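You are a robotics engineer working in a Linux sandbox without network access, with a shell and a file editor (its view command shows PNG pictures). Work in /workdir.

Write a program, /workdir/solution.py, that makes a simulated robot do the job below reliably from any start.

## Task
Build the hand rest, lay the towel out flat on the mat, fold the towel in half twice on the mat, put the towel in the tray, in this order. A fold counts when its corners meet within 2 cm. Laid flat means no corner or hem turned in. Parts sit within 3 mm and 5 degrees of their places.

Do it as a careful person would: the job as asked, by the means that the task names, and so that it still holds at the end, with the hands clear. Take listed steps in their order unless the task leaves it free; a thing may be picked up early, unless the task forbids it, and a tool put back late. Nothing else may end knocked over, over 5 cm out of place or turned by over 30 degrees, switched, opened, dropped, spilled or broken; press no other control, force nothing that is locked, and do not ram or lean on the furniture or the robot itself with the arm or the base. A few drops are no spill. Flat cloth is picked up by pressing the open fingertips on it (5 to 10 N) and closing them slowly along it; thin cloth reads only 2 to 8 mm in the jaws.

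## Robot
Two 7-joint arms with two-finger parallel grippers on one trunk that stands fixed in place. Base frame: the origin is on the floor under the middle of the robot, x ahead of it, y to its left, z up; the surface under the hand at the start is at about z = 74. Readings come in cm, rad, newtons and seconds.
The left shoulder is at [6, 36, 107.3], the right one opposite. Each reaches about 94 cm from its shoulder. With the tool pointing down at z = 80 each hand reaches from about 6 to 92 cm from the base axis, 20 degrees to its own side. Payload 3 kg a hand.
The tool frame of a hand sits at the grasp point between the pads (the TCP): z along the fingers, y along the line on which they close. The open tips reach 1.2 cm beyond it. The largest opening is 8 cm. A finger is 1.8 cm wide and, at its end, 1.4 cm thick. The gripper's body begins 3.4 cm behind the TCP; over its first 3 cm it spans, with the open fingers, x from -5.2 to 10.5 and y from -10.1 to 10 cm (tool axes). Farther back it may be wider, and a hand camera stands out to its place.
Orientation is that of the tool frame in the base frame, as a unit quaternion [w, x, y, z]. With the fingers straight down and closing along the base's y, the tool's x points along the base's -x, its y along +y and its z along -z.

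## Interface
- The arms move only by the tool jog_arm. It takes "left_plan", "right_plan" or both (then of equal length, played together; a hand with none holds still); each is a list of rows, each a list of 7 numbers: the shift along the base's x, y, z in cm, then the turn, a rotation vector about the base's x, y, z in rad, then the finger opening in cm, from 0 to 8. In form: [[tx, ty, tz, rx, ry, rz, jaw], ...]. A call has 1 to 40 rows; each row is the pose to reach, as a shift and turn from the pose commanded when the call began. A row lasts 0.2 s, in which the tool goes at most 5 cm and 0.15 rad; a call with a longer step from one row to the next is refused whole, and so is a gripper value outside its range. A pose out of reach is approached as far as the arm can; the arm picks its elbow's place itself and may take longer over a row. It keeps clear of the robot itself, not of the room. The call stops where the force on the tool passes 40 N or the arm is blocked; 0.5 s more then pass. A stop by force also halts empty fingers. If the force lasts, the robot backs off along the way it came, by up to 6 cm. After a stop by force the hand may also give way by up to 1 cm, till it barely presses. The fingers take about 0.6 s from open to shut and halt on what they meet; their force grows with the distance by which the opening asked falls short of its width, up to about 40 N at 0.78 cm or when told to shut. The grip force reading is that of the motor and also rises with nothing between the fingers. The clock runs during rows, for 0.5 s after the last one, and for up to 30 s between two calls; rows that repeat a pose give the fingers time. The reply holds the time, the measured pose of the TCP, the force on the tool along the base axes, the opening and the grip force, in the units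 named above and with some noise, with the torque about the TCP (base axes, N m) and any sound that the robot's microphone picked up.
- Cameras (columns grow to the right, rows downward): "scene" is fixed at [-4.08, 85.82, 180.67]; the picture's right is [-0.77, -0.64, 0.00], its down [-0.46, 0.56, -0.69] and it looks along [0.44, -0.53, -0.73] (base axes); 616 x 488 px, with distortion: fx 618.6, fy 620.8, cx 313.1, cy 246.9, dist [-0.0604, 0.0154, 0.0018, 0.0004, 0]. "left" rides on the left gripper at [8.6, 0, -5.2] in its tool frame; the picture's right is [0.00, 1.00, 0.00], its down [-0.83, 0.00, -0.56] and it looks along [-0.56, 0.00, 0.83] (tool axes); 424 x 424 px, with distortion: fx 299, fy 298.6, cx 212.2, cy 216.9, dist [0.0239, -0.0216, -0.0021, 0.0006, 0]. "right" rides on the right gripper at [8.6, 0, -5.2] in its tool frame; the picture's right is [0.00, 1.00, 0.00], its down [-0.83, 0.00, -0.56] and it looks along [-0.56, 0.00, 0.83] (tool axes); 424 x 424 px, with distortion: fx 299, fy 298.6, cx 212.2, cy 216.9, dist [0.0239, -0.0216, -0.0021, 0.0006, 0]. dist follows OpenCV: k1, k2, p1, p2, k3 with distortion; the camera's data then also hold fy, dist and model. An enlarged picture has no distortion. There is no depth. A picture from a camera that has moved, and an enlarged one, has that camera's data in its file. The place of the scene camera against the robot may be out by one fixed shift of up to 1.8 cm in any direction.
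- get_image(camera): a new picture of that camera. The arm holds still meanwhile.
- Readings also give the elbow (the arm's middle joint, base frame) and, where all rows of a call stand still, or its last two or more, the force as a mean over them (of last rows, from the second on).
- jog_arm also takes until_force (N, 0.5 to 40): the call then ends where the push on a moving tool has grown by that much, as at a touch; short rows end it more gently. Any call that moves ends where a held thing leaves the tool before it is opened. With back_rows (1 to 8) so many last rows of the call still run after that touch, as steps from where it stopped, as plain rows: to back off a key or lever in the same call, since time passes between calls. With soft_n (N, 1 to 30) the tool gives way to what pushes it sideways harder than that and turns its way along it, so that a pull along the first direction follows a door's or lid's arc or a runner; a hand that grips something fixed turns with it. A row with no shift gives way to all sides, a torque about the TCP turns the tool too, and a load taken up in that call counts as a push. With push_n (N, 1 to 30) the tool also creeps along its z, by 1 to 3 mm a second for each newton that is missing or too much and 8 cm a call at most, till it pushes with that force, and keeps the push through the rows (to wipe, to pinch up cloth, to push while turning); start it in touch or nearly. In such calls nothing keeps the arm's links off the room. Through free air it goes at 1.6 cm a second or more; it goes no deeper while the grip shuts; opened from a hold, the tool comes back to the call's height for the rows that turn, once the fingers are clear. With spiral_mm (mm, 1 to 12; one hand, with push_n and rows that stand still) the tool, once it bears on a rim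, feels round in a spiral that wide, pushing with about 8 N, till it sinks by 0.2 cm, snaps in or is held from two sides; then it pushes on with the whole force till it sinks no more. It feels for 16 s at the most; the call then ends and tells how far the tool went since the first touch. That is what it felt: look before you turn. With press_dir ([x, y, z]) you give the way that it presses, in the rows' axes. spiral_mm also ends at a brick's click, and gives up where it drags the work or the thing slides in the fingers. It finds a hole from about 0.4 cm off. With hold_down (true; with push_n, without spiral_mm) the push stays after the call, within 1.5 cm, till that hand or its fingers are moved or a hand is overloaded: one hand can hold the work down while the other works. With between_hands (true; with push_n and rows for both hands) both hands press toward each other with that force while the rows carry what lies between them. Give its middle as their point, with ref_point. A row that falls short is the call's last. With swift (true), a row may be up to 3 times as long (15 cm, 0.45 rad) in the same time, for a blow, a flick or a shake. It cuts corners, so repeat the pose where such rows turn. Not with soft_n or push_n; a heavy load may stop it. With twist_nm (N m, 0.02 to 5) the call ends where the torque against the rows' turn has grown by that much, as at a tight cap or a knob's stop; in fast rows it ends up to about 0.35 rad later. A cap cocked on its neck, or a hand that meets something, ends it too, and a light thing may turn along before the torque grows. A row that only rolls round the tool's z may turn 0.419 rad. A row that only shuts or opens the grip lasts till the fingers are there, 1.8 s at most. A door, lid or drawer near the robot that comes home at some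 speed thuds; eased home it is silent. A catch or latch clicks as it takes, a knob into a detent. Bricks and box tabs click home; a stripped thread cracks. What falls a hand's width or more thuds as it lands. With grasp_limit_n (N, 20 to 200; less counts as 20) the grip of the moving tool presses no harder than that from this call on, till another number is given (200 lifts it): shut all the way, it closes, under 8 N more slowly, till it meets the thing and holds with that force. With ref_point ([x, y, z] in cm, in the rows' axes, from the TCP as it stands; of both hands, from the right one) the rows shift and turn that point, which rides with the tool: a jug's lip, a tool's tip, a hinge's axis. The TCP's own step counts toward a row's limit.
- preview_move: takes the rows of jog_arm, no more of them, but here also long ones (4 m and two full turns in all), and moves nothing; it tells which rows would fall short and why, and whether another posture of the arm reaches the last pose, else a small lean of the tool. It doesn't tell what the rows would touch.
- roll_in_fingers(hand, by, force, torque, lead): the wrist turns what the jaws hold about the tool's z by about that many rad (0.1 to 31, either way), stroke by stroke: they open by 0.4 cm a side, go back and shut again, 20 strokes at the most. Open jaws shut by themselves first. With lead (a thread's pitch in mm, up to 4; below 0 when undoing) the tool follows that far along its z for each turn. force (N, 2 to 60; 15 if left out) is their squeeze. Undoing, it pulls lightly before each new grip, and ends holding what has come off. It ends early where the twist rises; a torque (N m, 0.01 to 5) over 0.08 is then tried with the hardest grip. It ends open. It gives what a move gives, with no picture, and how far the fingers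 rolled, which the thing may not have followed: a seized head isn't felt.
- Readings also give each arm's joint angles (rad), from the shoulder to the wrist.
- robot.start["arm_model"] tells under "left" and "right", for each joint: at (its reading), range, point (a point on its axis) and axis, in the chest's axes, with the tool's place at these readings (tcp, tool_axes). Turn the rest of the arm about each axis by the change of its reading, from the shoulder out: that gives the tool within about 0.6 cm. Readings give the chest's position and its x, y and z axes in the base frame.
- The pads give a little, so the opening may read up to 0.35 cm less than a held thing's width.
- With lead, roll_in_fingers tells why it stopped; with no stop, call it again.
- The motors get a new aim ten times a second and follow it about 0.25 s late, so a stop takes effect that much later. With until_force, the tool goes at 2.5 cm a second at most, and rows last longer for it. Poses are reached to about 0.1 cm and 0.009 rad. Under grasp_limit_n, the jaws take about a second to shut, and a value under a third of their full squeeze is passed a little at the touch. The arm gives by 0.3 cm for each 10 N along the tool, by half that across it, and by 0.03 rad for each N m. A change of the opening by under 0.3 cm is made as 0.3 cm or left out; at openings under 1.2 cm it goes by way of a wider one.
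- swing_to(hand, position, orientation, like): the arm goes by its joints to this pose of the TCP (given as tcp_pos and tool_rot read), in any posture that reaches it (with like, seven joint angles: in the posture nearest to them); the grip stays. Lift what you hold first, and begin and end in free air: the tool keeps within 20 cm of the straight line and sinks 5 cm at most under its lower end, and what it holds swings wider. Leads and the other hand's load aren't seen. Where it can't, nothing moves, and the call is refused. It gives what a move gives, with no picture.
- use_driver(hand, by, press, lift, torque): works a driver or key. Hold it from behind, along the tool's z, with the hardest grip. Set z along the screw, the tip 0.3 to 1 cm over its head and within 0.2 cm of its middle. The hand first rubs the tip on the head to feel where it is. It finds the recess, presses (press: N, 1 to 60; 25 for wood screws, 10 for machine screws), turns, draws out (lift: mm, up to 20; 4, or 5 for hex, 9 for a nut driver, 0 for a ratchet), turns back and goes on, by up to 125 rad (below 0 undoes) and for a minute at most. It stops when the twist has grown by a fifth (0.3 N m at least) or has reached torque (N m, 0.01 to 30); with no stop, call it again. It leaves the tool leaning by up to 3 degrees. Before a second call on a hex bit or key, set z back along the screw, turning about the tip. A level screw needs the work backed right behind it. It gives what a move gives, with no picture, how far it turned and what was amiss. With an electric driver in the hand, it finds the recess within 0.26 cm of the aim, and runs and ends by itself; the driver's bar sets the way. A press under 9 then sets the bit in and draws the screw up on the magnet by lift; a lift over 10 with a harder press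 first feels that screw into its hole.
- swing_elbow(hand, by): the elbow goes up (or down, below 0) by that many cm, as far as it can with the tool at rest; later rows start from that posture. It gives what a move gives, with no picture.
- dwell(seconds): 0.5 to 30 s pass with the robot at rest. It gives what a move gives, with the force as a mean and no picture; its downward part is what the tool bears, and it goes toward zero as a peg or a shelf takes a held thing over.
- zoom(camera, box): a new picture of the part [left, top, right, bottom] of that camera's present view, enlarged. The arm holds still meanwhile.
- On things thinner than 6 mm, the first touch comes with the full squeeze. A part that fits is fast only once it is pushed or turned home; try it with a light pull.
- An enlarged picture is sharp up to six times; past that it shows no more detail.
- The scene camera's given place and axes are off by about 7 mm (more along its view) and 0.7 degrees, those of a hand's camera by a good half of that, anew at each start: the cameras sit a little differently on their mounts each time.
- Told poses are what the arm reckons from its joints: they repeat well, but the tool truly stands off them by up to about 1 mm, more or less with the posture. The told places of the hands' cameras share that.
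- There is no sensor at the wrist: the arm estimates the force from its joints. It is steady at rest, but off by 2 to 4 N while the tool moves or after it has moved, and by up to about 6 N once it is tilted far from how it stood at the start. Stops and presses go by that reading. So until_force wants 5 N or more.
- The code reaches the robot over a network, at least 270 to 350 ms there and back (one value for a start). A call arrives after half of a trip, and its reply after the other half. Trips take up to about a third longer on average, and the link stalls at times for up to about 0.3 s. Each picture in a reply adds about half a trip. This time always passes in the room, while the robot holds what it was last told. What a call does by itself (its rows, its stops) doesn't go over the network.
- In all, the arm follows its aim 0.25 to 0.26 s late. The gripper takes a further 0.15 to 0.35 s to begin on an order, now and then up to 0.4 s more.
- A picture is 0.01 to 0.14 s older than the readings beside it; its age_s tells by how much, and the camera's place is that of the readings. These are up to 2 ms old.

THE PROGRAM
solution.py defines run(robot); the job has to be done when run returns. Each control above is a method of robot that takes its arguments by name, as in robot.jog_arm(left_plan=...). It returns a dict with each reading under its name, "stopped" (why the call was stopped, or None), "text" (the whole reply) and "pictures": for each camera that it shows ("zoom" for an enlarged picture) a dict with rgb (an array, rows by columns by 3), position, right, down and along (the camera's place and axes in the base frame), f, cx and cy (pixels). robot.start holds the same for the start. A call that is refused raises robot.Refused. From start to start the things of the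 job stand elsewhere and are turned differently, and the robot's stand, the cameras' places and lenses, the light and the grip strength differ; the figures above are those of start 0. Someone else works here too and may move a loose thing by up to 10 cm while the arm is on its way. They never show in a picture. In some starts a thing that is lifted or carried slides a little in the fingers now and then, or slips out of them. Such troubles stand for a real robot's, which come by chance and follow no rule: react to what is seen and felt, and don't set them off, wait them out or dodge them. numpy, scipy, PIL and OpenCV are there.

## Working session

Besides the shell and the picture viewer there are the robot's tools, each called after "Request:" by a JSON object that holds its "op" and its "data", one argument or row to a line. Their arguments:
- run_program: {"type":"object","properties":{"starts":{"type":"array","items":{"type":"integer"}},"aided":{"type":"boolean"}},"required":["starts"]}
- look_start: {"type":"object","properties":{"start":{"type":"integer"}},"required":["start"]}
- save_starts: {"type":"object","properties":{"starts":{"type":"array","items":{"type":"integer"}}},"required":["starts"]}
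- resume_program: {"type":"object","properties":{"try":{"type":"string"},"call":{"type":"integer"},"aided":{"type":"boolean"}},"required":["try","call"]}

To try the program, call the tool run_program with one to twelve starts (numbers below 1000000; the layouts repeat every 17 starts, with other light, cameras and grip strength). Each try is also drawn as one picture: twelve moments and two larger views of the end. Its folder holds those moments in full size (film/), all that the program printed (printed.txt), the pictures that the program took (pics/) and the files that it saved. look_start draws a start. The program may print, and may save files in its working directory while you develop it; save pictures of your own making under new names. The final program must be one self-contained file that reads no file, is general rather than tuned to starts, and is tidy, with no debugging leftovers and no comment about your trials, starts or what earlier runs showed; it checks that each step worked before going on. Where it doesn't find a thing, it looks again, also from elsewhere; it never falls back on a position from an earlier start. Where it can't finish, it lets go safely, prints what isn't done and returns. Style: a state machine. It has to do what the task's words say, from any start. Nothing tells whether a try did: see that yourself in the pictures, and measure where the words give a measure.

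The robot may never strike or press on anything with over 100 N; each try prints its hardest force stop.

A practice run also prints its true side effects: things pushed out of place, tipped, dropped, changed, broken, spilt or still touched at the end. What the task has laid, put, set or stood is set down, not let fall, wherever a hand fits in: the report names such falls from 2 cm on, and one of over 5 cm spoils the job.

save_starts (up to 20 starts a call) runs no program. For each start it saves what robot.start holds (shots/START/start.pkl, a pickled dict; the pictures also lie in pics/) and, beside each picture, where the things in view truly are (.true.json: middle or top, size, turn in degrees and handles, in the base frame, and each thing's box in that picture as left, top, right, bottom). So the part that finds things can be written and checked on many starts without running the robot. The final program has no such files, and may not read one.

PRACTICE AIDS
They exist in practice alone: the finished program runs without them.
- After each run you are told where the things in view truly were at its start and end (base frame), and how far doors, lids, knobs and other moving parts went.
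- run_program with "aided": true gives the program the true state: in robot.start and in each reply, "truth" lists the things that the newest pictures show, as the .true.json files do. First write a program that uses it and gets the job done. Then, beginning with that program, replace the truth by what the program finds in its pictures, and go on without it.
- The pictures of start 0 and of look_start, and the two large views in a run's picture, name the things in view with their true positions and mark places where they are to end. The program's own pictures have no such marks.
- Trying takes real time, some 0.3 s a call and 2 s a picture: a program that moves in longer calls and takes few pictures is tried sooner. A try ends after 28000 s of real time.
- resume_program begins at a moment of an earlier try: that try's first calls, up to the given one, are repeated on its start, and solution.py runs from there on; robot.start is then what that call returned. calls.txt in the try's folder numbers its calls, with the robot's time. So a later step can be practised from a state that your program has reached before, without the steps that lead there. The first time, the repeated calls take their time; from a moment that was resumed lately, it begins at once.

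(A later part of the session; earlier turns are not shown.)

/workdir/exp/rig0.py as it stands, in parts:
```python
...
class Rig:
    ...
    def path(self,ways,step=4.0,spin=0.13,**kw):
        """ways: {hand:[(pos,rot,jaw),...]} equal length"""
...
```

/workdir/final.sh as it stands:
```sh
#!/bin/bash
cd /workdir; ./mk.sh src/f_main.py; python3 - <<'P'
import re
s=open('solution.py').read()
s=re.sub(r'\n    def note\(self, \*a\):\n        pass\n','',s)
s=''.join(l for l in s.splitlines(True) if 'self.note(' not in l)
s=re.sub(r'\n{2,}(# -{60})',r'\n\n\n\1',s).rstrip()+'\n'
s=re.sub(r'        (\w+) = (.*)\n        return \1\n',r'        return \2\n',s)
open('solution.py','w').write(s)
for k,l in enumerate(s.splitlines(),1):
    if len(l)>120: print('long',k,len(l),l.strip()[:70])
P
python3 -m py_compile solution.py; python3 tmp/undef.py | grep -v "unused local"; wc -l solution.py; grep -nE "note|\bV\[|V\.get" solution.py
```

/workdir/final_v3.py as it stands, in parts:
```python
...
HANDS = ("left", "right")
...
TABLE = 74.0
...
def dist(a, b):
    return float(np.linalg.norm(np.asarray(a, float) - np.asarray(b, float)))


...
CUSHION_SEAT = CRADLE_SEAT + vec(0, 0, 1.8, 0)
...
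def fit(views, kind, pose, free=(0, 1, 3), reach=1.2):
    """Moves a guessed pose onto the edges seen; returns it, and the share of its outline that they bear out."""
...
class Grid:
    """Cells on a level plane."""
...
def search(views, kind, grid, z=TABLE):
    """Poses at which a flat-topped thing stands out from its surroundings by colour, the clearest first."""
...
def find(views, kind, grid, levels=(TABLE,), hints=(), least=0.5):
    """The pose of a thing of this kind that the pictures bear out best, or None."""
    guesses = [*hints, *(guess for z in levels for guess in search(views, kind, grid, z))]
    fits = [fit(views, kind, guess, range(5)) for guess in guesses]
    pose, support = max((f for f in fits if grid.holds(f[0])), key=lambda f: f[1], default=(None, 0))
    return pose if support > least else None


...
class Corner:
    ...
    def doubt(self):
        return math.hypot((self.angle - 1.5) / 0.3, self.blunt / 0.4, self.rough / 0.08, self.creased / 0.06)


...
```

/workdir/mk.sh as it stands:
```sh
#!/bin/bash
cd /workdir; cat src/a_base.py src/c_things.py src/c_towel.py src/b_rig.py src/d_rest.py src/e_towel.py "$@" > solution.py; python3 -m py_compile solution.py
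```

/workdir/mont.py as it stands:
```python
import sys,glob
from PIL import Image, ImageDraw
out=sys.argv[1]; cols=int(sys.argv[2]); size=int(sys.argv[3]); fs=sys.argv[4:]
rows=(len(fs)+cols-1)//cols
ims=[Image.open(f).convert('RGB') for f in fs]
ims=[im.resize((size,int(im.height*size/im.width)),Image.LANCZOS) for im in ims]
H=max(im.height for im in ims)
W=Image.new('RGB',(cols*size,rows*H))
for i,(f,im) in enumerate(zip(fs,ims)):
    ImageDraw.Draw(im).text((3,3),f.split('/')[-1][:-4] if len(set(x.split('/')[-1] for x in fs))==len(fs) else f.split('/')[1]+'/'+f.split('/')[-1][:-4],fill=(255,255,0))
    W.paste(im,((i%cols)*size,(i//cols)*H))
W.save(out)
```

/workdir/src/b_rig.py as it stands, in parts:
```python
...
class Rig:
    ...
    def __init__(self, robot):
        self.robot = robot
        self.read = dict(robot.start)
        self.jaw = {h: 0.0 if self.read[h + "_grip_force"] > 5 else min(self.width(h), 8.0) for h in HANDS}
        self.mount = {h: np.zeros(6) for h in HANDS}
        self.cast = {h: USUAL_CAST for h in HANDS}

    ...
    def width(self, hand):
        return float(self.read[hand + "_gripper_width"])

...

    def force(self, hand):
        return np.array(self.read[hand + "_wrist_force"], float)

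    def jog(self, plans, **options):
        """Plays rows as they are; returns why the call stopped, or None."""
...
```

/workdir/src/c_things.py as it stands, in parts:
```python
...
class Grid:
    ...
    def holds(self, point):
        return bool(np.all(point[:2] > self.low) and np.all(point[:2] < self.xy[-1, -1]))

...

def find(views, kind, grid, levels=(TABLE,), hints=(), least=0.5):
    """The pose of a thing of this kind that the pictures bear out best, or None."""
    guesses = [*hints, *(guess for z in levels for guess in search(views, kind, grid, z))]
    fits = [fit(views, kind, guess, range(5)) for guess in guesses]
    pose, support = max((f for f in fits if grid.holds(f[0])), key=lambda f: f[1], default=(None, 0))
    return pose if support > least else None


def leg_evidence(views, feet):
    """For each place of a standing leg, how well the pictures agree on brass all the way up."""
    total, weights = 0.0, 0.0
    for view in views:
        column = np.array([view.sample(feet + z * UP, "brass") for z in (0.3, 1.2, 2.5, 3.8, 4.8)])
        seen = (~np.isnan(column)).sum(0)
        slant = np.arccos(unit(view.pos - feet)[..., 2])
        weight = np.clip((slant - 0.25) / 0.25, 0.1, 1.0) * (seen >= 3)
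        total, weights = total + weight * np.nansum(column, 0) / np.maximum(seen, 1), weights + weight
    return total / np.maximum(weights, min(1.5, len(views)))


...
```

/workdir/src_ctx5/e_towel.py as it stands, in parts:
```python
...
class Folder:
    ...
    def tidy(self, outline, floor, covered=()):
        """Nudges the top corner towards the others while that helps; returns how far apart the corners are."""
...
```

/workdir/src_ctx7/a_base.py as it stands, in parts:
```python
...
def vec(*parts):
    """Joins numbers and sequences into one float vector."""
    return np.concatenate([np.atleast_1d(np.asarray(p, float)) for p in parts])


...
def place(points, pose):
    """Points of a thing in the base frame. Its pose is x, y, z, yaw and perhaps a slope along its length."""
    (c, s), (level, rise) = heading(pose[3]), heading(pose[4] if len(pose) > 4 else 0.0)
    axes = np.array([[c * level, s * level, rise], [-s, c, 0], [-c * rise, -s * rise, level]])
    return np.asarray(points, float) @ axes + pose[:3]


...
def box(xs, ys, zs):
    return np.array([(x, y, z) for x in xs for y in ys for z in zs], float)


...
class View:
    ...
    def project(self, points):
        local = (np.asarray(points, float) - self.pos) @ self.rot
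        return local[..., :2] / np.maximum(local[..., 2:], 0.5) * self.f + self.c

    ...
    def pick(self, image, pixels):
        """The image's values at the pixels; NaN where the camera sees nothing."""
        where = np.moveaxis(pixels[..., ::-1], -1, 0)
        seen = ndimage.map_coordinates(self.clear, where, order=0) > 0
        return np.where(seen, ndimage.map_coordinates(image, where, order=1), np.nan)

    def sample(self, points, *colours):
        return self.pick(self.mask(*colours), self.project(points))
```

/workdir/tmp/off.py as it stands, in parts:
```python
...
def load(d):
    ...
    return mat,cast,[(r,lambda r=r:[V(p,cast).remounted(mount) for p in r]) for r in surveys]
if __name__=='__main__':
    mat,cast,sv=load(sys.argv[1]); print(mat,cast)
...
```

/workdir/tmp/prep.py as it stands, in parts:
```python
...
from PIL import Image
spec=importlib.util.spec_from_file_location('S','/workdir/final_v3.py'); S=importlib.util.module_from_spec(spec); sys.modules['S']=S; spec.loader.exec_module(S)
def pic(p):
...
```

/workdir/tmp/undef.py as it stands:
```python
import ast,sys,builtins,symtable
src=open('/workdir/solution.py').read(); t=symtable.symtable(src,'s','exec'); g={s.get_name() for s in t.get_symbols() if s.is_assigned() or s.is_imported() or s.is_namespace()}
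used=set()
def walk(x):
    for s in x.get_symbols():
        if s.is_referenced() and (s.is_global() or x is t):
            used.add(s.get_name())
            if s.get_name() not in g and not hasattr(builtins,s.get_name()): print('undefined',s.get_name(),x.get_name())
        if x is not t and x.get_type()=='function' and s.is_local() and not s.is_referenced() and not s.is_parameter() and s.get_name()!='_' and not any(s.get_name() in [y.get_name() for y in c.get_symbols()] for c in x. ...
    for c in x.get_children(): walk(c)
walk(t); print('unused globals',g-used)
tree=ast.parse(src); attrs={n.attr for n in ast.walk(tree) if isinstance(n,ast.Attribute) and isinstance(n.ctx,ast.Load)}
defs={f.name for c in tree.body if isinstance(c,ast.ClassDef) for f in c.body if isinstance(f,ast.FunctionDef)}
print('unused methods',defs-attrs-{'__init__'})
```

Request:
{"op": "resume_program", "data": {
  "try": "052_start135",
  "call": 316,
  "aided": true
}}

```text
start 135: the program ran to its end; ended at 917 s after 102 calls; force stops 0; side effects: none; picture: runs/053_start135/film.png
truly, at the start (base frame, cm): hand rest foot middle [64.5, 29.4, 75.4], turned -96.0 degrees; hand rest leg middle [38.1, 37.1, 77.1], turned 139.0 degrees; hand rest leg middle [37.5, 21.2, 77.1], turned -6.0 degrees; hand rest cradle middle [46.2, 27.9, 75.3], turned -89.0 degrees; hand rest cushion middle [53.8, 30.1, 75.5], turned -89.0 degrees; towel middle [72.3, -34.1, 75.9], its own corners [[63.5, -42.5, 75.8], [69.9, -32.1, 74.3], [64.6, -22.2, 75.2], [88.2, -36.8, 74.5]], 40% lying open; mat top [53.5, -2.6, 74.2], turned 90.0 degrees; tray top [46.3, -34.0, 74.4], turned -91.0 degrees; tray middle [46.3, -34.0, 75.1], turned -91.0 degrees; hand rest leaflet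 middle [85.2, 18.4, 87.3], turned -95.0 degrees
truly, at the end (base frame, cm): hand rest foot middle [62.4, 35.7, 75.4], turned -162.0 degrees; hand rest leg middle [68.9, 37.8, 78.5], turned 74.0 degrees; hand rest leg middle [55.9, 33.6, 78.5], turned -71.0 degrees; hand rest cradle middle [62.4, 35.7, 81.7], turned -161.0 degrees; hand rest cushion middle [62.4, 35.8, 83.7], turned -161.0 degrees; towel middle [46.3, -33.8, 75.7], its own corners [[39.6, -26.5, 75.2], [39.4, -26.9, 74.7], [38.7, -27.5, 77.2], [39.1, -26.9, 75.6]], 26% lying open; mat top [53.5, -2.6, 74.2], turned 90.0 degrees; tray top [46.3, -34.0, 74.4], turned -91.0 degrees; tray middle [46.3, -34.0, 75.1], turned -91.0 degrees
flat z 0.7 0.5 0.5 0.5
pinch 0.27
turned z 0.7 0.5 0.5 0.5
look_over z 0.7 0.5 0.5 0.5
check_once z 0.5 1.6 2.2 0.5
check_twice z 0.5 1.1 1.6 3.1 xy (0.1 0.5) (-0.2 0.0) (-0.1 -0.3) max3 2.6
check_stowed z 0.7 1.2 1.6 3.2 xy (0.2 0.4) (-0.3 0.0) (-0.7 -0.6) max3 2.7
```

```bash
cd /workdir; ls runs/053_start135/pics | grep png | sort -n | tr '\n' ' '; python3 mont.py tmp/a.png 4 390 $(ls runs/053_start135/pics/*.png | sort -t/ -k4 -n | grep -v "/000" | sed -n '2,5p') $(ls runs/053_start135/pics/*.png | sort -t/ -k4 -n | tail -4)
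```

```text
364_right.png 366_right.png 369_zoom.png 372_right.png 382_right.png 389_zoom.png 394_right.png 417_right.png 420_zoom.png 423_zoom.png 425_right.png 436_right.png 439_zoom.png 446_zoom.png 448_right.png 451_right.png 453_right.png 464_right.png 466_right.png 469_zoom.png 471_right.png 
```

View /workdir/tmp/a.png

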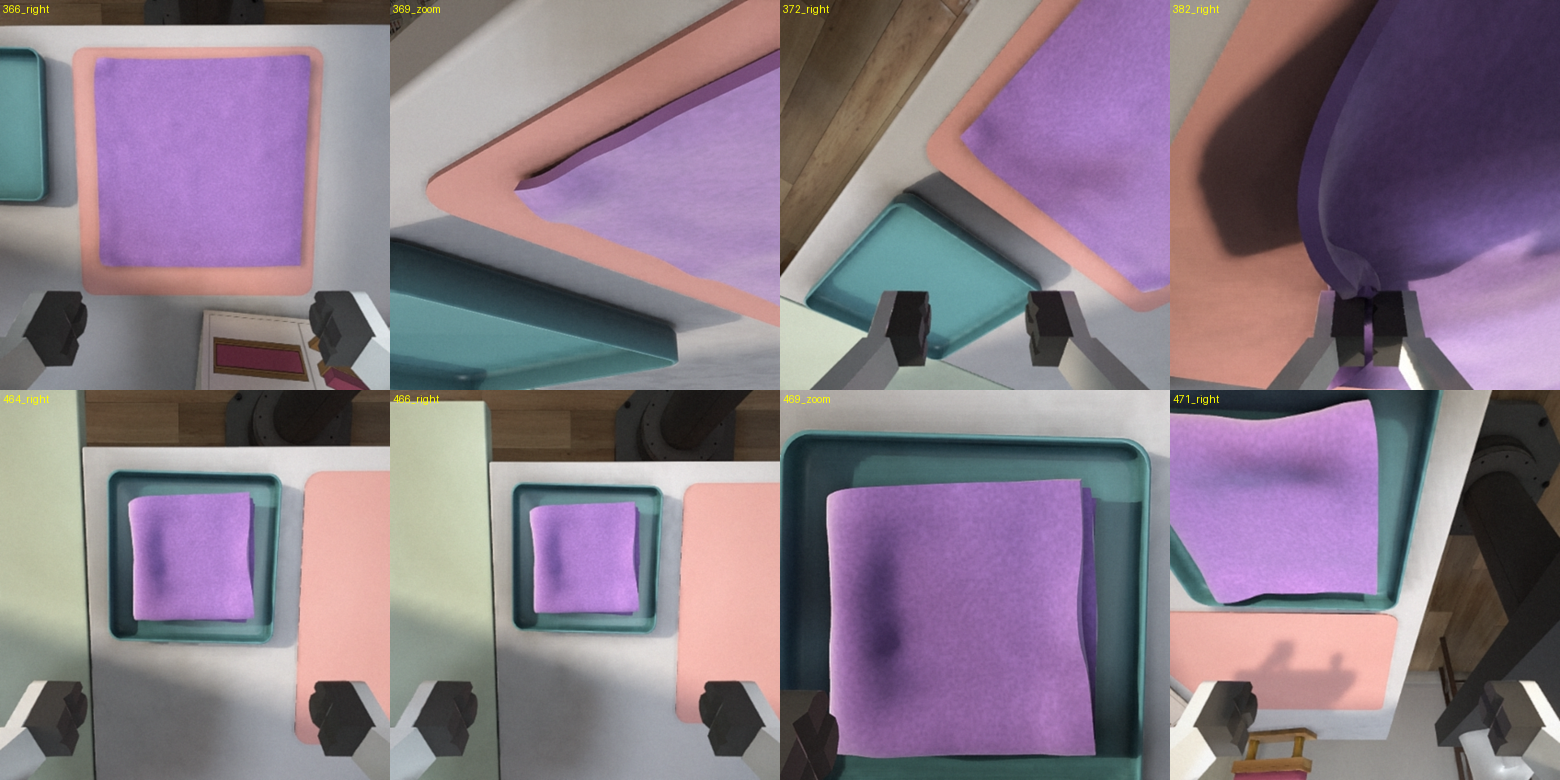

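```bash
cd /workdir; for d in 044_start13 045_start19 045_start20 045_start22 044_start6; do echo "== $d"; awk '/^lift|^take_pair/{f=1} /^fold_once/{exit} f' runs/$d/log.txt | grep -E "^[a-z]|pinched|own|hang|SETBACK" | sed -E 's/ q3.*//; s/^([a-z_]+) .*/\1/; s/ +/ /g' | tr '\n' ';' | cut -c1-1500; echo; done
```

```text
== 044_start13
lift; 255 pinched [ 68.06 -15.33 77.05] ('right', 0.43, 28.0) ;trail;regrasp; 267 pinched [58.35 14.57 76.96] ('left', 0.32, 5.1) ;lay_triangle; 269 hang [ 0. 15.91 19.28 0.32 0.41] False ;take_point; 281 pinched [51.5 6.84 77.44] ('right', 0.0, 22.2) ; 290 pinched [54.19 6.83 76.77] ('right', 0.46, 28.0) ;lay_out; 292 hang [ 1. 12.42 13.27 0.32 0.41] False ;look_over; own [[66.2, 22.3, 75.7], [67.7, -6.4, 74.5], [38.3, -8.7, 74.6], [37.2, 21.1, 74.9]];

== 045_start19
lift; 210 pinched [ 65.12 -34.72 76.73] ('right', 0.43, 34.2) ;trail;regrasp; 222 pinched [55.85 0.51 76.85] ('left', 0.38, 18.9) ;lay_triangle; 224 hang [ 0. 16.87 19.25 0.29 0.41] False ;take_point;SETBACK 232 the right arm falls short;recover;look_over;lift; 250 pinched [37.03 11.25 77.02] ('left', 0.55, 19.1) ;trail;regrasp; 262 pinched [ 51.91 -16.54 76.84] ('right', 0.29, 20.2) ;lay_triangle; 264 hang [ 0. 16.53 19.27 0.53 0.29] False ;take_point; 276 pinched [51.08 -3.57 77.12] ('left', 0.43, 21.5) ;lay_out; 278 hang [ 1. 12.5 13.26 0.41 0.26] False ;look_over;lift; 296 pinched [37.68 4.17 77.34] ('left', 0.0, 0.0) ; 305 pinched [37.09 3.37 77.26] ('left', 0.0, 14.4) ;SETBACK 306 the pinch did not take the corner;recover;look_over;lift; 318 pinched [35.23 4.48 77.08] ('left', 0.48, 20.6) ;trail;regrasp; 329 pinched [ 61.33 -15.58 76.97] ('right', 0.36, 20.7) ;lay_triangle; 331 hang [ 0. 18.29 19.33 0.46 0.36] False ;take_point; 343 pinched [50.86 -5.85 77.22] ('left',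 0.48, 19.3) ;lay_out; 345 hang [ 1. 11.64 12.22 0.48 0.36] True ;look_over; own [[34.9, 11.1, 74.3], [60.3, 6.1, 74.5], [62.1, -20.7, 74.6], [32.9, -18.0, 74.5]];take_pair; 360 pinched [36.83 8.82 77.05] ('left', 0.0, 25.6) ; 369 pinched [38.71 6.42 77. ] ('left', 0.43, 21.0) ; 376 pinched [ 35.11 -16.1 76.94] ('right', 0.43, 20.6) ;lay_out; 378 hang [-1. 11.4 11.9 0.38 0.43] True ;look_over; own [[34.8, 6.7, 74.5], [59.5, 9.9, 74.5], [61.5, -19.3, 74.5], [32.1, -20.3, 74.5]];take_pair; 393 pinched [57.55

== 045_start20
lift; 221 pinched [ 67.78 -15.78 76.57] ('right', 0.27, 38.5) ;trail;regrasp; 232 pinched [58.84 14.37 77. ] ('left', 0.02, 0.1) ; 243 pinched [57.9 11.36 78.27] ('left', 0.29, 38.4) ;lay_triangle; 245 hang [ 0. 14.34 16.15 0.27 0.25] True ;take_point; 257 pinched [58.46 8.09 76.98] ('right', 0.0, 13.0) ; 266 pinched [59.72 7.74 76.78] ('right', 0.38, 38.8) ;lay_out; 268 hang [ 1. 12.47 13.27 0.27 0.36] False ;look_over;lift; 285 pinched [41.82 5.8 76.97] ('left', 0.34, 38.0) ;trail;regrasp;lift; 305 pinched [51.62 -3.96 77.34] ('right', 0.06, 0.1) ; 316 pinched [51.04 -4.9 77.14] ('right', 0.32, 38.5) ;trail;regrasp;lift; 337 pinched [49.06 15.2 77.19] ('left', 0.4, 37.4) ;trail;regrasp; 348 pinched [52.64 -6.71 77. ] ('right', 0.29, 37.7) ;lay_triangle; 350 hang [ 0. 18.46 19.36 0.4 0.27] False ;take_point; 364 pinched [55.51 9.6 76.97] ('left', 0.65, 37.8) ;lay_out; 366 hang [ 1. 11.68 11.64 0.63 0.27] True ;look_over;lift; 386 pinched [67.37 20.21 76.94] ('left', 0.49, 38.2) ;trail;regrasp;lift; 408 pinched [45.42 15.8 78.07] ('left', 0.34, 38.1) ;trail;regrasp;lift; 433 pinched [47.93 9.46 76.9 ] ('left', 0.3, 38.2) ;trail;regrasp; 445 pinched [58.89 -4. 76.88] ('right', 0.4, 34.4) ;lay_triangle; 447 hang [ 0. 18.02 19.3 0.27 0.4 ] False ;take_point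; 459 pinched [56.55 9.17 77.05] ('left', 0.0, 0.0) ; 470 pinched [58.53 9.06 76.71] ('left', 0.0, 29.8) ;SETBACK 471 the pinch did not take the corner;recover;look_over;take_pair; 486 pinched [42.49 27.21 76.74] ('left', 0.4,

== 045_start22
lift; 218 pinched [ 68.24 -12.01 76.99] ('left', 0.23, 41.4) ;trail;regrasp; 230 pinched [67.24 -1.43 76.61] ('right', 0.27, 21.1) ;lay_triangle; 232 hang [ 0. 18.5 19.33 0.23 0.27] False ;take_point; 244 pinched [57.22 9.15 77.19] ('left', 0.49, 28.8) ;lay_out; 246 hang [ 1. 12.05 12.38 0.49 0.27] True ;look_over;lift; 266 pinched [59.79 13.21 77.3 ] ('left', 0.42, 40.8) ;trail;regrasp;lift; 290 pinched [55.17 18.21 77.51] ('left', 0.0, 0.0) ; 299 pinched [55.38 17.46 76.96] ('left', 0.0, 0.1) ;SETBACK 300 the pinch did not take the corner;recover;look_over;lift; 312 pinched [41.72 25.37 77.1 ] ('left', 0.57, 30.4) ;trail;regrasp;lift; 335 pinched [56.92 5.56 77.47] ('left', 0.34, 22.2) ;trail;regrasp; 346 pinched [69.18 -0.63 76.82] ('right', 0.27, 21.7) ;lay_triangle; 348 hang [ 0. 18.5 19.33 0.34 0.3 ] False ;take_point; 360 pinched [56.68 9.16 76.94] ('left', 0.46, 20.7) ;lay_out; 362 hang [ 1. 11.92 12.06 0.46 0.3 ] True ;look_over; own [[66.9, -7.1, 75.0], [37.6, -4.8, 74.5], [39.6, 24.9, 74.5], [68.0, 21.8, 74.5]];take_pair; 377 pinched [41.26 22.66 76.98] ('left', 0.27, 21.5) ; 384 pinched [39.78 -2.58 77.2 ] ('right', 0.46, 18.2) ;lay_out; 386 hang [-1. 12.5 13.15 0.3 0.46] False ;look_over; own [[66.5, -7.0, 74.8], [37.5, -6.7, 74.5], [37.1, 22.3, 74.8], [66.6, 22.5, 74.5]];

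== 044_start6
lift; 247 pinched [ 75.2 -45.94 76.78] ('right', 0.42, 34.6) ;trail;regrasp;lift; 269 pinched [ 42.64 -35.38 78.97] ('right', 0.42, 35.0) ;trail;regrasp;lift; 290 pinched [ 48.08 -11.93 77.2 ] ('right', 0.0, 27.1) ; 299 pinched [ 48.62 -11.79 76.79] ('right', 0.45, 35.3) ;trail;regrasp; 310 pinched [55.12 -5.78 77.25] ('left', 0.53, 23.3) ;lay_triangle; 312 hang [ 0. 16.11 18.36 0.53 0.45] True ;take_point;trail;regrasp; 330 pinched [ 51.64 -22.52 76.85] ('right', 0.42, 34.8) ;lay_triangle; 332 hang [ 0. 16.91 19.28 0.5 0.31] False ;take_point; 344 pinched [47.49 -9.84 77.26] ('left', 0.0, 0.1) ; 354 pinched [49.29 -8.89 77.01] ('left', 0.45, 9.7) ;lay_out; 356 hang [ 1. 11.99 13.21 0.45 0.31] False ;look_over; own [[62.5, 3.1, 74.5], [62.7, -25.7, 74.5], [33.2, -26.6, 75.3], [32.9, 2.8, 74.9]];
```

```bash
cd /workdir
cat > solution.py <<'E'
def run(robot):
    s=robot.start
    print({k:s[k] for k in ('left_tcp_pos','left_tool_rot','left_wrist_force','left_gripper_width','stopped')}); print(s['text'][:600])
    for c in ('left','scene'):
        r=robot.get_image(camera=c)
        for t in r['truth']:
            if 'cradle' in t['name'] or 'foot' in t['name']: print(c,{k:v for k,v in t.items() if k!='box'})
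E
```

```text
(no output)
```

Request:
{"op": "resume_program", "data": {
  "try": "052_start132",
  "call": 35,
  "aided": true
}}

```text
start 132: the program ran to its end; ended at 65 s after 2 calls; force stops 1, the hardest at 40 N; side effects: rest cradle is still touched; picture: runs/054_start132/film.png
truly, at the start (base frame, cm): hand rest foot middle [68.5, 30.2, 75.5], turned -115.0 degrees; hand rest leg middle [38.6, 43.9, 77.1], turned -77.0 degrees; hand rest leg middle [34.6, 35.2, 77.1], turned 10.0 degrees; hand rest cradle middle [46.2, 36.9, 75.3], turned -87.0 degrees; hand rest cushion middle [55.8, 39.5, 75.5], turned -95.0 degrees; towel middle [73.1, -22.7, 76.2], its own corners [[66.7, -32.9, 74.4], [71.8, -22.6, 74.3], [66.2, -18.0, 76.2], [84.4, -28.2, 74.3]], 30% lying open; mat top [53.5, 7.4, 74.2], turned 90.0 degrees; tray top [48.6, -23.9, 74.4], turned -82.0 degrees; tray middle [48.6, -23.9, 75.1], turned -82.0 degrees; hand rest leaflet middle [89.2, 17.8, 87.3], turned -87.0 degrees
truly, at the end (base frame, cm): hand rest foot middle [68.5, 30.2, 75.5], turned -115.0 degrees; hand rest leg middle [38.6, 43.9, 77.1], turned -77.0 degrees; hand rest leg middle [34.6, 35.2, 77.1], turned 10.0 degrees; hand rest cradle middle [54.0, 18.6, 75.5], turned -89.0 degrees; hand rest cushion middle [55.8, 39.5, 75.5], turned -95.0 degrees; towel middle [73.1, -22.7, 76.2], its own corners [[66.7, -32.9, 74.4], [71.8, -22.6, 74.3], [66.2, -18.0, 76.2], [84.4, -28.2, 74.3]], 30% lying open; mat top [53.5, 7.4, 74.2], turned 90.0 degrees; tray top [48.6, -23.9, 74.4], turned -82.0 degrees; hand rest leaflet middle [89.2, 17.8, 87.3], turned -87.0 degrees; tray middle [48.6, -23.9, 75.1], turned -82.0 degrees
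{'left_tcp_pos': [54.06, 15.25, 77.46], 'left_tool_rot': [0.001, 0.7, 0.715, 0.0], 'left_wrist_force': [1.7, 1.9, 1.3], 'left_gripper_width': 5.54, 'stopped': 'stopped in row 23 (left hand): the force on the tool passed its limit at 40 N (the readings are from after the stop); the commanded pose is now the measured one'}
time_s: 63.6
left_tcp_pos: [54.06, 15.25, 77.46]
left_tool_rot: [0.001, 0.7, 0.715, 0.0]
left_wrist_force: [1.7, 1.9, 1.3]
left_ft_torque: [-0.05, 0.09, 0.0]
left_gripper_width: 5.54
left_grip_force: 26.2
left_joint angles: [0.182, 0.506, 0.192, 2.281, -0.257, 0.372, -0.958]
left_elbow: [27.79, 30.4, 130.99]
right_tcp_pos: [32.89, -51.95, 109.94]
right_tool_rot: [0.002, -0.002, 1.0, 0.003]
right_wrist_force: [0.8, 1.1, 0.2]
right_ft_torque: [-0.02, 0.04, 0.1]
right_gripper_width: 7.99
right_grip_force: 0.1
right_joint angles: [-0.524, -0.785, -0.012, 2.691, -0.002, 1.236, -0.534]
right_elbow: 
left {'name': 'hand rest foot', 'centre': [68.5, 30.2, 75.5], 'size': [20.0, 7.5, 2.8], 'yaw': -115.0, 'tilt': 1, 'foot_top_z': [74.0, 77.1]}
left {'name': 'hand rest cradle', 'centre': [54.0, 18.6, 75.5], 'size': [20.0, 5.6, 2.6], 'yaw': -89.0, 'tilt': 0, 'foot_top_z': [74.2, 76.8]}
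scene {'name': 'hand rest foot', 'centre': [68.5, 30.2, 75.5], 'size': [20.0, 7.5, 2.8], 'yaw': -115.0, 'tilt': 1, 'foot_top_z': [74.0, 77.1]}
scene {'name': 'hand rest cradle', 'centre': [54.0, 18.6, 75.5], 'size': [20.0, 5.6, 2.6], 'yaw': -89.0, 'tilt': 0, 'foot_top_z': [74.2, 76.8]}
```

```bash
cd /workdir; cp final_v3.py solution.py
cat > tmp/q.py <<'E'
import sys
sys.path.insert(0,'tmp')
from off import *
mat,cast,sv=load('052_start130'); print(mat)
grid=S.Grid(mat[:2]+(-20,-22),mat[:2]+(34,46),0.4)
bad=None
for n,(r,f) in enumerate(sv[:5]):
    views=f(); gs=[g for z in (74,74+S.CUSHION_SEAT[2]) for g in S.search(views,S.CUSHION,grid,z)]
    print(n,r[0][-12:],[(g[:4],*S.fit(views,S.CUSHION,g,range(5))) for g in gs])
    if S.find(views,S.CUSHION,grid,[74,74+S.CUSHION_SEAT[2]]) is None: bad=views
if bad: Image.fromarray(np.hstack([v.rgb for v in bad])).resize((1590,318)).save('/workdir/tmp/a.png')
E
python3 tmp/q.py; grep -n "\.force(" solution.py
```

```text
[53.58 -2.61 74.    0.  ]
0 019_left.png [(array([53.18, 28.59, 74.  ,  1.65]), array([53.27, 28.01, 74.18,  1.6 ,  0.  ]), np.float64(0.9518348623853211))]
1 049_left.png [(array([53.58, 27.39, 74.  ,  1.65]), array([53.47, 28.03, 74.17,  1.59, -0.  ]), np.float64(0.9839816933638444))]
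2 077_left.png [(array([46.78, -4.61, 74.  ,  1.57]), array([46.66, -4.69, 74.26,  1.57,  0.  ]), np.float64(0.8980044345898004))]
3 113_left.png [(array([46.78, -4.61, 74.  ,  1.57]), array([46.65, -4.69, 74.25,  1.57,  0.  ]), np.float64(0.9088888888888889))]
4 146_left.png [(array([46.78, -4.61, 74.  ,  1.57]), array([46.66, -4.7 , 74.25,  1.57,  0.  ]), np.float64(0.8876651982378855))]
```

View /workdir/tmp/a.png

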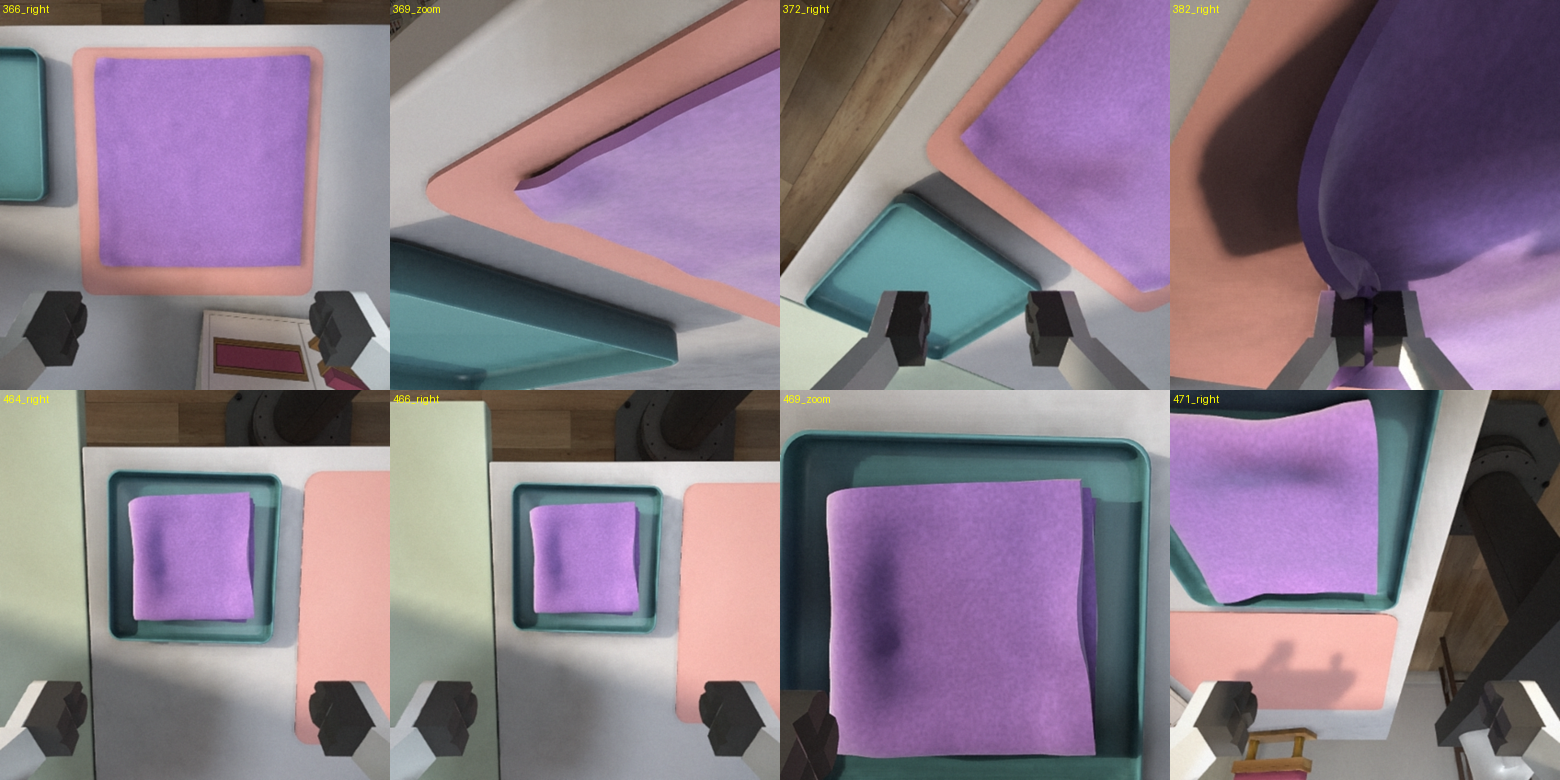

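```bash
cd /workdir; sed -i 's/enumerate(sv\[:5\])/enumerate(sv[5:])/' tmp/q.py; python3 tmp/q.py
```

```text
[53.58 -2.61 74.    0.  ]
0 182_left.png [(array([46.78, -4.61, 74.  ,  1.57]), array([46.64, -4.69, 74.29,  1.56,  0.  ]), np.float64(0.9252747252747253))]
1 208_left.png [(array([51.58, -8.61, 82.2 ,  1.49]), array([ 53.79, -22.2 ,  74.83,   1.54,  -0.07]), np.float64(0.37402597402597404))]
2 222_left.png [(array([53.58, -9.81, 74.  ,  1.57]), array([ 54.17, -11.08,  74.17,   1.56,   0.01]), np.float64(1.0)), (array([49.98, -9.81, 82.2 ,  1.57]), array([ 54.17, -11.08,  74.17,   1.56,   0.01]), np.float64(1.0))]
3 256_left.png [(array([62.38, 34.99, 82.2 ,  0.31]), array([62.57, 35.25, 82.36,  0.31, -0.01]), np.float64(0.9607476635514018))]
```

View /workdir/tmp/a.png

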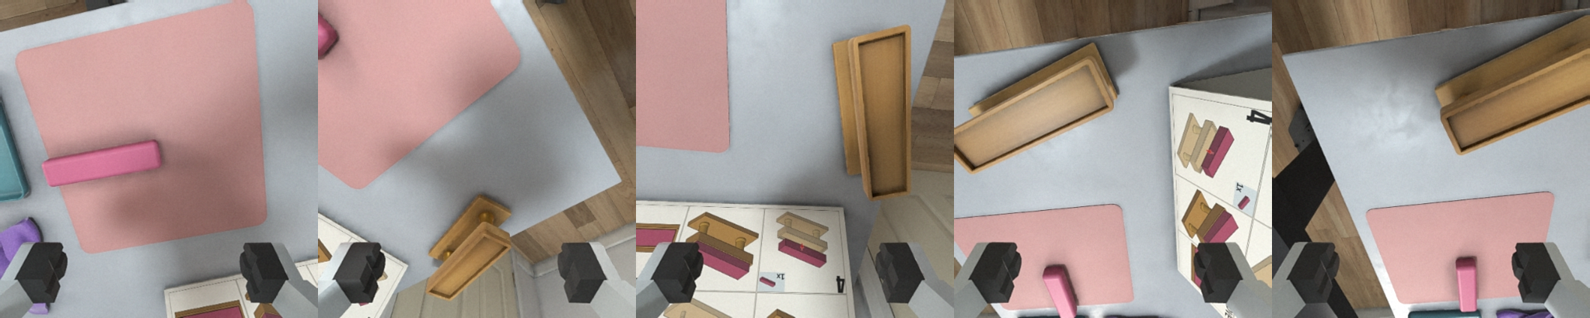

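```bash
cd /workdir; cat > tmp/q.py <<'E'
import sys
sys.path.insert(0,'tmp')
from off import *
mat,cast,sv=load('052_start130')
grid=S.Grid(mat[:2]+(-20,-22),mat[:2]+(34,46),0.4)
views=sv[6][1](); pose=S.vec(54.17,-11.08,74.2,1.56)
pts=S.place(S.box(np.arange(-8,9,2),(-1,1),(2.8,)),pose)
for v in views: print(v.sample(pts,'pink'), np.nanmedian([v.pick(v.chroma[...,k],v.project(pts)) for k in (0,1)],1), S.search([v],S.CUSHION,grid))
print(S.fit(views,S.CUSHION,pose,range(5)))
E
python3 tmp/q.py 2>/dev/null
```

```text
[1. 1. 1. 1. 1. 1. 1. 1. 1. 1. 1. 1. 1. 1. 1. 1. 1. 1.] [0.59 0.21] [array([ 53.98, -11.01,  74.  ,   1.57])]
[nan nan nan nan nan nan nan nan nan nan nan nan nan nan nan nan nan nan] [nan nan] []
[nan nan nan nan nan nan nan nan nan nan nan nan nan nan nan nan nan nan] [nan nan] []
[0.   0.   0.   0.   0.   0.   0.   0.   0.   0.   0.   0.   0.   0.   0.   0.   0.48 0.29] [0.37 0.08] [array([55.58, -7.81, 74.  ,  1.57])]
[1. 1. 1. 1. 1. 1. 1. 1. 1. 1. 1. 1. 1. 1. 1. 1. 1. 1.] [0.49 0.14] [array([53.98, -7.81, 74.  ,  1.57])]
(array([ 54.09, -11.04,  74.31,   1.56,   0.  ]), np.float64(0.8471760797342193))
```

```bash
cd /workdir; python3 - <<'E'
p='src/c_things.py'; s=open(p).read()
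old=s[s.index('def find(views'):s.index('def leg_evidence(')]
new='''def find(views, kind, grid, levels=(TABLE,), hints=(), least=0.5):
    """The pose of a thing of this kind that the pictures bear out best, or None.

    Glare may wash its colour out in one picture, so each is searched alone if together they show nothing."""
    for groups, needed in (([views], least), ([[view] for view in views], 0.75)):
        guesses = [*hints, *(guess for group, z in product(groups, levels) for guess in search(group, kind, grid, z))]
        fits = [fit(views, kind, guess, range(5)) for guess in guesses]
        pose, support = max((f for f in fits if grid.holds(f[0])), key=lambda f: f[1], default=(None, 0))
        if support > needed:
            return pose
    return None


'''
open(p,'w').write(s.replace(old,new))
p='src/b_rig.py'; s=open(p).read()
s=s.replace('''    def force(self, hand):
        return np.array(self.read[hand + "_wrist_force"], float)

''','')
s=s.replace('''{h: 0.0 if self.read[h + "_grip_force"] > 5 else min(self.width(h), 8.0) for h in HANDS}''','''{h: min(self.width(h), 8.0) for h in HANDS}''')
open(p,'w').write(s)
E
./final.sh; diff final_v3.py solution.py | grep -c '^[<>]'
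cat > tmp/q.py <<'E'
import sys,time,glob
sys.path.insert(0,'tmp')
from off import *
from multiprocessing import Pool
def one(d):
    out=[]; mat,cast,sv=load(d)
    grid=S.Grid(mat[:2]+(-20,-22),mat[:2]+(34,46),0.4)
    for n in ((6,) if d.endswith('130') else (0,4)):
        views=sv[n][1](); row=[]
        for kind,levels in ((S.CUSHION,(74,82.2)),(S.CRADLE,(74,80.4)),(S.FOOT,(74,)),(S.FRAME,(74,))):
            t=time.time(); pose=S.find(views,kind,grid,levels,least=0.7 if kind is S.FRAME else 0.5); t=time.time()-t
            fits=[S.fit(views,kind,g,range(5)) for v in views for z in levels for g in S.search([v],kind,grid,z)]
            fits=[f for f in fits if grid.holds(f[0])]
            good=max([f[1] for f in fits if pose is not None and S.dist(f[0][:3],pose[:3])<1.5],default=0)
            other=max([f[1] for f in fits if pose is None or S.dist(f[0][:3],pose[:3])>6],default=0)
            row.append(f"{kind.name} {'-' if pose is None else np.round(pose[:2])} {t:.0f}s right {good:.2f} wrong {other:.2f}")
        out.append(f'{d} {n} '+' | '.join(row))
    return out
if __name__=='__main__':
    with Pool(2) as P:
        for o in P.imap(one,['052_start130','051_start120','052_start124','052_start127','052_start128','052_start135','051_start119','049_start109']): print('\n'.join(o),flush=True)
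E
time python3 tmp/q.py 2>/dev/null
```

```text
unused globals {'run'}
unused methods set()
1763 solution.py
20
052_start130 6 cushion [ 54. -11.] 2s right 0.85 wrong 0.37 | cradle [62. 35.] 0s right 0.54 wrong 0.42 | foot [62. 35.] 0s right 0.56 wrong 0.20 | frame [62. 35.] 0s right 0.90 wrong 0.17
051_start120 0 cushion [56. 30.] 0s right 0.99 wrong 0.05 | cradle [47. 29.] 0s right 0.92 wrong 0.58 | foot [64. 28.] 0s right 0.85 wrong 0.52 | frame - 2s right 0.00 wrong 0.39
051_start120 4 cushion [46. -4.] 0s right 0.82 wrong 0.30 | cradle [57. -4.] 3s right 0.76 wrong 0.48 | foot [64. 29.] 0s right 0.97 wrong 0.22 | frame - 2s right 0.00 wrong 0.21
052_start124 0 cushion [55. 41.] 0s right 0.94 wrong 0.45 | cradle [44. 32.] 0s right 0.85 wrong 0.65 | foot [64. 38.] 0s right 0.59 wrong 0.19 | frame - 2s right 0.00 wrong 0.34
052_start124 4 cushion [47.  5.] 0s right 0.96 wrong 0.35 | cradle [64. 38.] 0s right 0.59 wrong 0.71 | foot [65. 38.] 0s right 0.71 wrong 0.34 | frame - 2s right 0.00 wrong 0.43
052_start127 0 cushion [50. 21.] 0s right 0.90 wrong 0.28 | cradle [41. 23.] 0s right 0.90 wrong 0.65 | foot [63. 22.] 0s right 0.81 wrong 0.24 | frame - 2s right 0.00 wrong 0.17
052_start127 4 cushion [ 53. -10.] 2s right 0.80 wrong 0.40 | cradle [ 41. -10.] 1s right 0.90 wrong 0.63 | foot [63. 22.] 0s right 0.79 wrong 0.33 | frame - 2s right 0.00 wrong 0.16
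052_start128 0 cushion [50. 27.] 1s right 0.99 wrong 0.00 | cradle [39. 13.] 0s right 0.96 wrong 0.65 | foot [67. 24.] 0s right 0.98 wrong 0.33 | frame - 2s right 0.00 wrong 0.22
052_start128 4 cushion [ 41. -10.] 1s right 1.00 wrong 0.35 | cradle [ 52. -10.] 3s right 0.76 wrong 0.59 | foot [67. 24.] 0s right 0.86 wrong 0.39 | frame - 1s right 0.00 wrong 0.21
052_start135 0 cushion [54. 30.] 0s right 0.91 wrong 0.17 | cradle [46. 28.] 1s right 0.87 wrong 0.64 | foot [65. 30.] 0s right 0.66 wrong 0.27 | frame - 3s right 0.00 wrong 0.41
052_start135 4 cushion [47. -4.] 0s right 0.84 wrong 0.37 | cradle - 4s right 0.00 wrong 0.70 | foot [65. 30.] 0s right 0.80 wrong 0.17 | frame - 2s right 0.00 wrong 0.21
051_start119 0 cushion [55. 38.] 0s right 0.80 wrong 0.22 | cradle [46. 36.] 1s right 0.86 wrong 0.62 | foot [68. 39.] 0s right 0.82 wrong 0.47 | frame - 2s right 0.00 wrong 0.27
051_start119 4 cushion [46.  5.] 0s right 0.95 wrong 0.37 | cradle - 3s right 0.00 wrong 0.66 | foot [68. 39.] 0s right 0.82 wrong 0.03 | frame - 1s right 0.00 wrong 0.19
049_start109 0 cushion [56. 23.] 0s right 0.91 wrong 0.00 | cradle [47. 25.] 0s right 0.83 wrong 0.67 | foot [65. 23.] 0s right 0.64 wrong 0.42 | frame - 2s right 0.00 wrong 0.43
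049_start109 4 cushion - 2s right 0.00 wrong 0.73 | cradle [ 46. -10.] 1s right 0.93 wrong 0.57 | foot [65. 23.] 0s right 0.77 wrong 0.30 | frame - 2s right 0.00 wrong 0.47
real	1m43.307s
user	3m2.658s
sys	0m0.383s
```

```bash
cd /workdir; python3 - <<'E'
p='src/c_things.py'; s=open(p).read()
old=s[s.index('def find(views'):s.index('def leg_evidence(')]
new='''def find(views, kind, grid, levels=(TABLE,), hints=(), least=0.5):
    """The pose of a thing of this kind that the pictures bear out best, or None.

    Glare may wash its colour out in one picture, so each is also searched alone if together they leave a doubt."""
    fits, sure = [], 0.75
    for groups, needed in (([views], least), ([[view] for view in views], sure)):
        guesses = [*hints, *(guess for group, z in product(groups, levels) for guess in search(group, kind, grid, z))]
        fits += [f for f in (fit(views, kind, g, range(5)) for g in guesses) if f[1] > needed and grid.holds(f[0])]
        pose, support = max(fits, key=lambda f: f[1], default=(None, 0))
        if support > sure:
            break
    return pose


'''
open(p,'w').write(s.replace(old,new))
E
./final.sh
cat > tmp/q.py <<'E'
import sys,time,glob
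sys.path.insert(0,'tmp')
from off import *
from multiprocessing import Pool
spec=importlib.util.spec_from_file_location('O','/workdir/final_v3.py'); O=importlib.util.module_from_spec(spec); sys.modules['O']=O; spec.loader.exec_module(O)
def one(d):
    out=[]; mat,cast,sv=load(d); total=0
    grid=S.Grid(mat[:2]+(-20,-22),mat[:2]+(34,46),0.4)
    for n in range(len(sv)):
        views=sv[n][1]()
        for name,levels in (('CUSHION',(74,82.2)),('CRADLE',(74,80.4)),('FOOT',(74,)))[:3 if n<len(sv)-2 else 1]:
            new=S.find(views,getattr(S,name),grid,levels); old=O.find(views,getattr(O,name),grid,levels); total+=1
            if (new is None)!=(old is None) or new is not None and S.dist(new[:3],old[:3])>0.3: out.append(f'  {d} {n} {name} old {old} new {new}')
    return out+[f'{d} {total} compared']
if __name__=='__main__':
    with Pool(2) as P:
        for o in P.imap(one,[p.split('/')[-1] for p in sorted(glob.glob('runs/052_start*'))]+['051_start119','051_start120']): print('\n'.join(o),flush=True)
E
time python3 tmp/q.py 2>/dev/null
```

```text
unused globals {'run'}
unused methods set()
1764 solution.py
052_start124 17 compared
  052_start125 3 FOOT old [61.82 18.09 74.2   1.59 -0.  ] new [61.78 20.23 74.18  1.6   0.01]
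  052_start125 4 FOOT old [61.81 18.09 74.2   1.6  -0.01] new [61.75 20.22 74.18  1.61  0.01]
052_start125 17 compared
  052_start126 3 CUSHION old [ 57.3  -13.06  74.36   1.56  -0.02] new [57.36 -9.75 74.27  1.56 -0.02]
  052_start126 4 CUSHION old [ 57.33 -11.5   74.37   1.56  -0.01] new [57.37 -9.73 74.33  1.56 -0.01]
052_start126 17 compared
  052_start127 3 CUSHION old None new [52.5  -9.55 74.42  1.57 -0.01]
  052_start127 4 CUSHION old None new [52.51 -9.58 74.39  1.57 -0.01]
052_start127 17 compared
  052_start128 4 CRADLE old None new [52.3  -9.74 74.37  1.56 -0.01]
052_start128 17 compared
052_start129 17 compared
  052_start130 6 CUSHION old None new [ 54.09 -11.04  74.31   1.56   0.  ]
052_start130 23 compared
052_start131 17 compared
  052_start132 3 CUSHION old None new [46.46  5.45 74.37  1.58 -0.01]
  052_start132 3 CRADLE old None new [57.55  9.16 74.25  1.57  0.  ]
  052_start132 4 CRADLE old [67.61 30.66 74.8   1.14 -0.02] new [57.52  9.18 74.28  1.57  0.  ]
052_start132 23 compared
052_start133 17 compared
052_start134 17 compared
052_start135 20 compared
051_start119 17 compared
  051_start120 4 CRADLE old None new [57.39 -4.46 74.28  1.56 -0.02]
051_start120 20 compared
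real	2m12.458s
user	4m13.107s
sys	0m1.267s
```

```bash
cd /workdir; ./final.sh; cp solution.py final_v4.py; diff final_v3.py final_v4.py
```

```text
unused globals {'run'}
unused methods set()
1764 solution.py
371,375c371,381
<     """The pose of a thing of this kind that the pictures bear out best, or None."""
<     guesses = [*hints, *(guess for z in levels for guess in search(views, kind, grid, z))]
<     fits = [fit(views, kind, guess, range(5)) for guess in guesses]
<     pose, support = max((f for f in fits if grid.holds(f[0])), key=lambda f: f[1], default=(None, 0))
<     return pose if support > least else None
---
>     """The pose of a thing of this kind that the pictures bear out best, or None.
> 
>     Glare may wash its colour out in one picture, so each is also searched alone if together they leave a doubt."""
>     fits, sure = [], 0.75
>     for groups, needed in (([views], least), ([[view] for view in views], sure)):
>         guesses = [*hints, *(guess for group, z in product(groups, levels) for guess in search(group, kind, grid, z))]
>         fits += [f for f in (fit(views, kind, g, range(5)) for g in guesses) if f[1] > needed and grid.holds(f[0])]
>         pose, support = max(fits, key=lambda f: f[1], default=(None, 0))
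>         if support > sure:
>             break
>     return pose
679c685
<         self.jaw = {h: 0.0 if self.read[h + "_grip_force"] > 5 else min(self.width(h), 8.0) for h in HANDS}
---
>         self.jaw = {h: min(self.width(h), 8.0) for h in HANDS}
709,711d714
< 
<     def force(self, hand):
<         return np.array(self.read[hand + "_wrist_force"], float)
```

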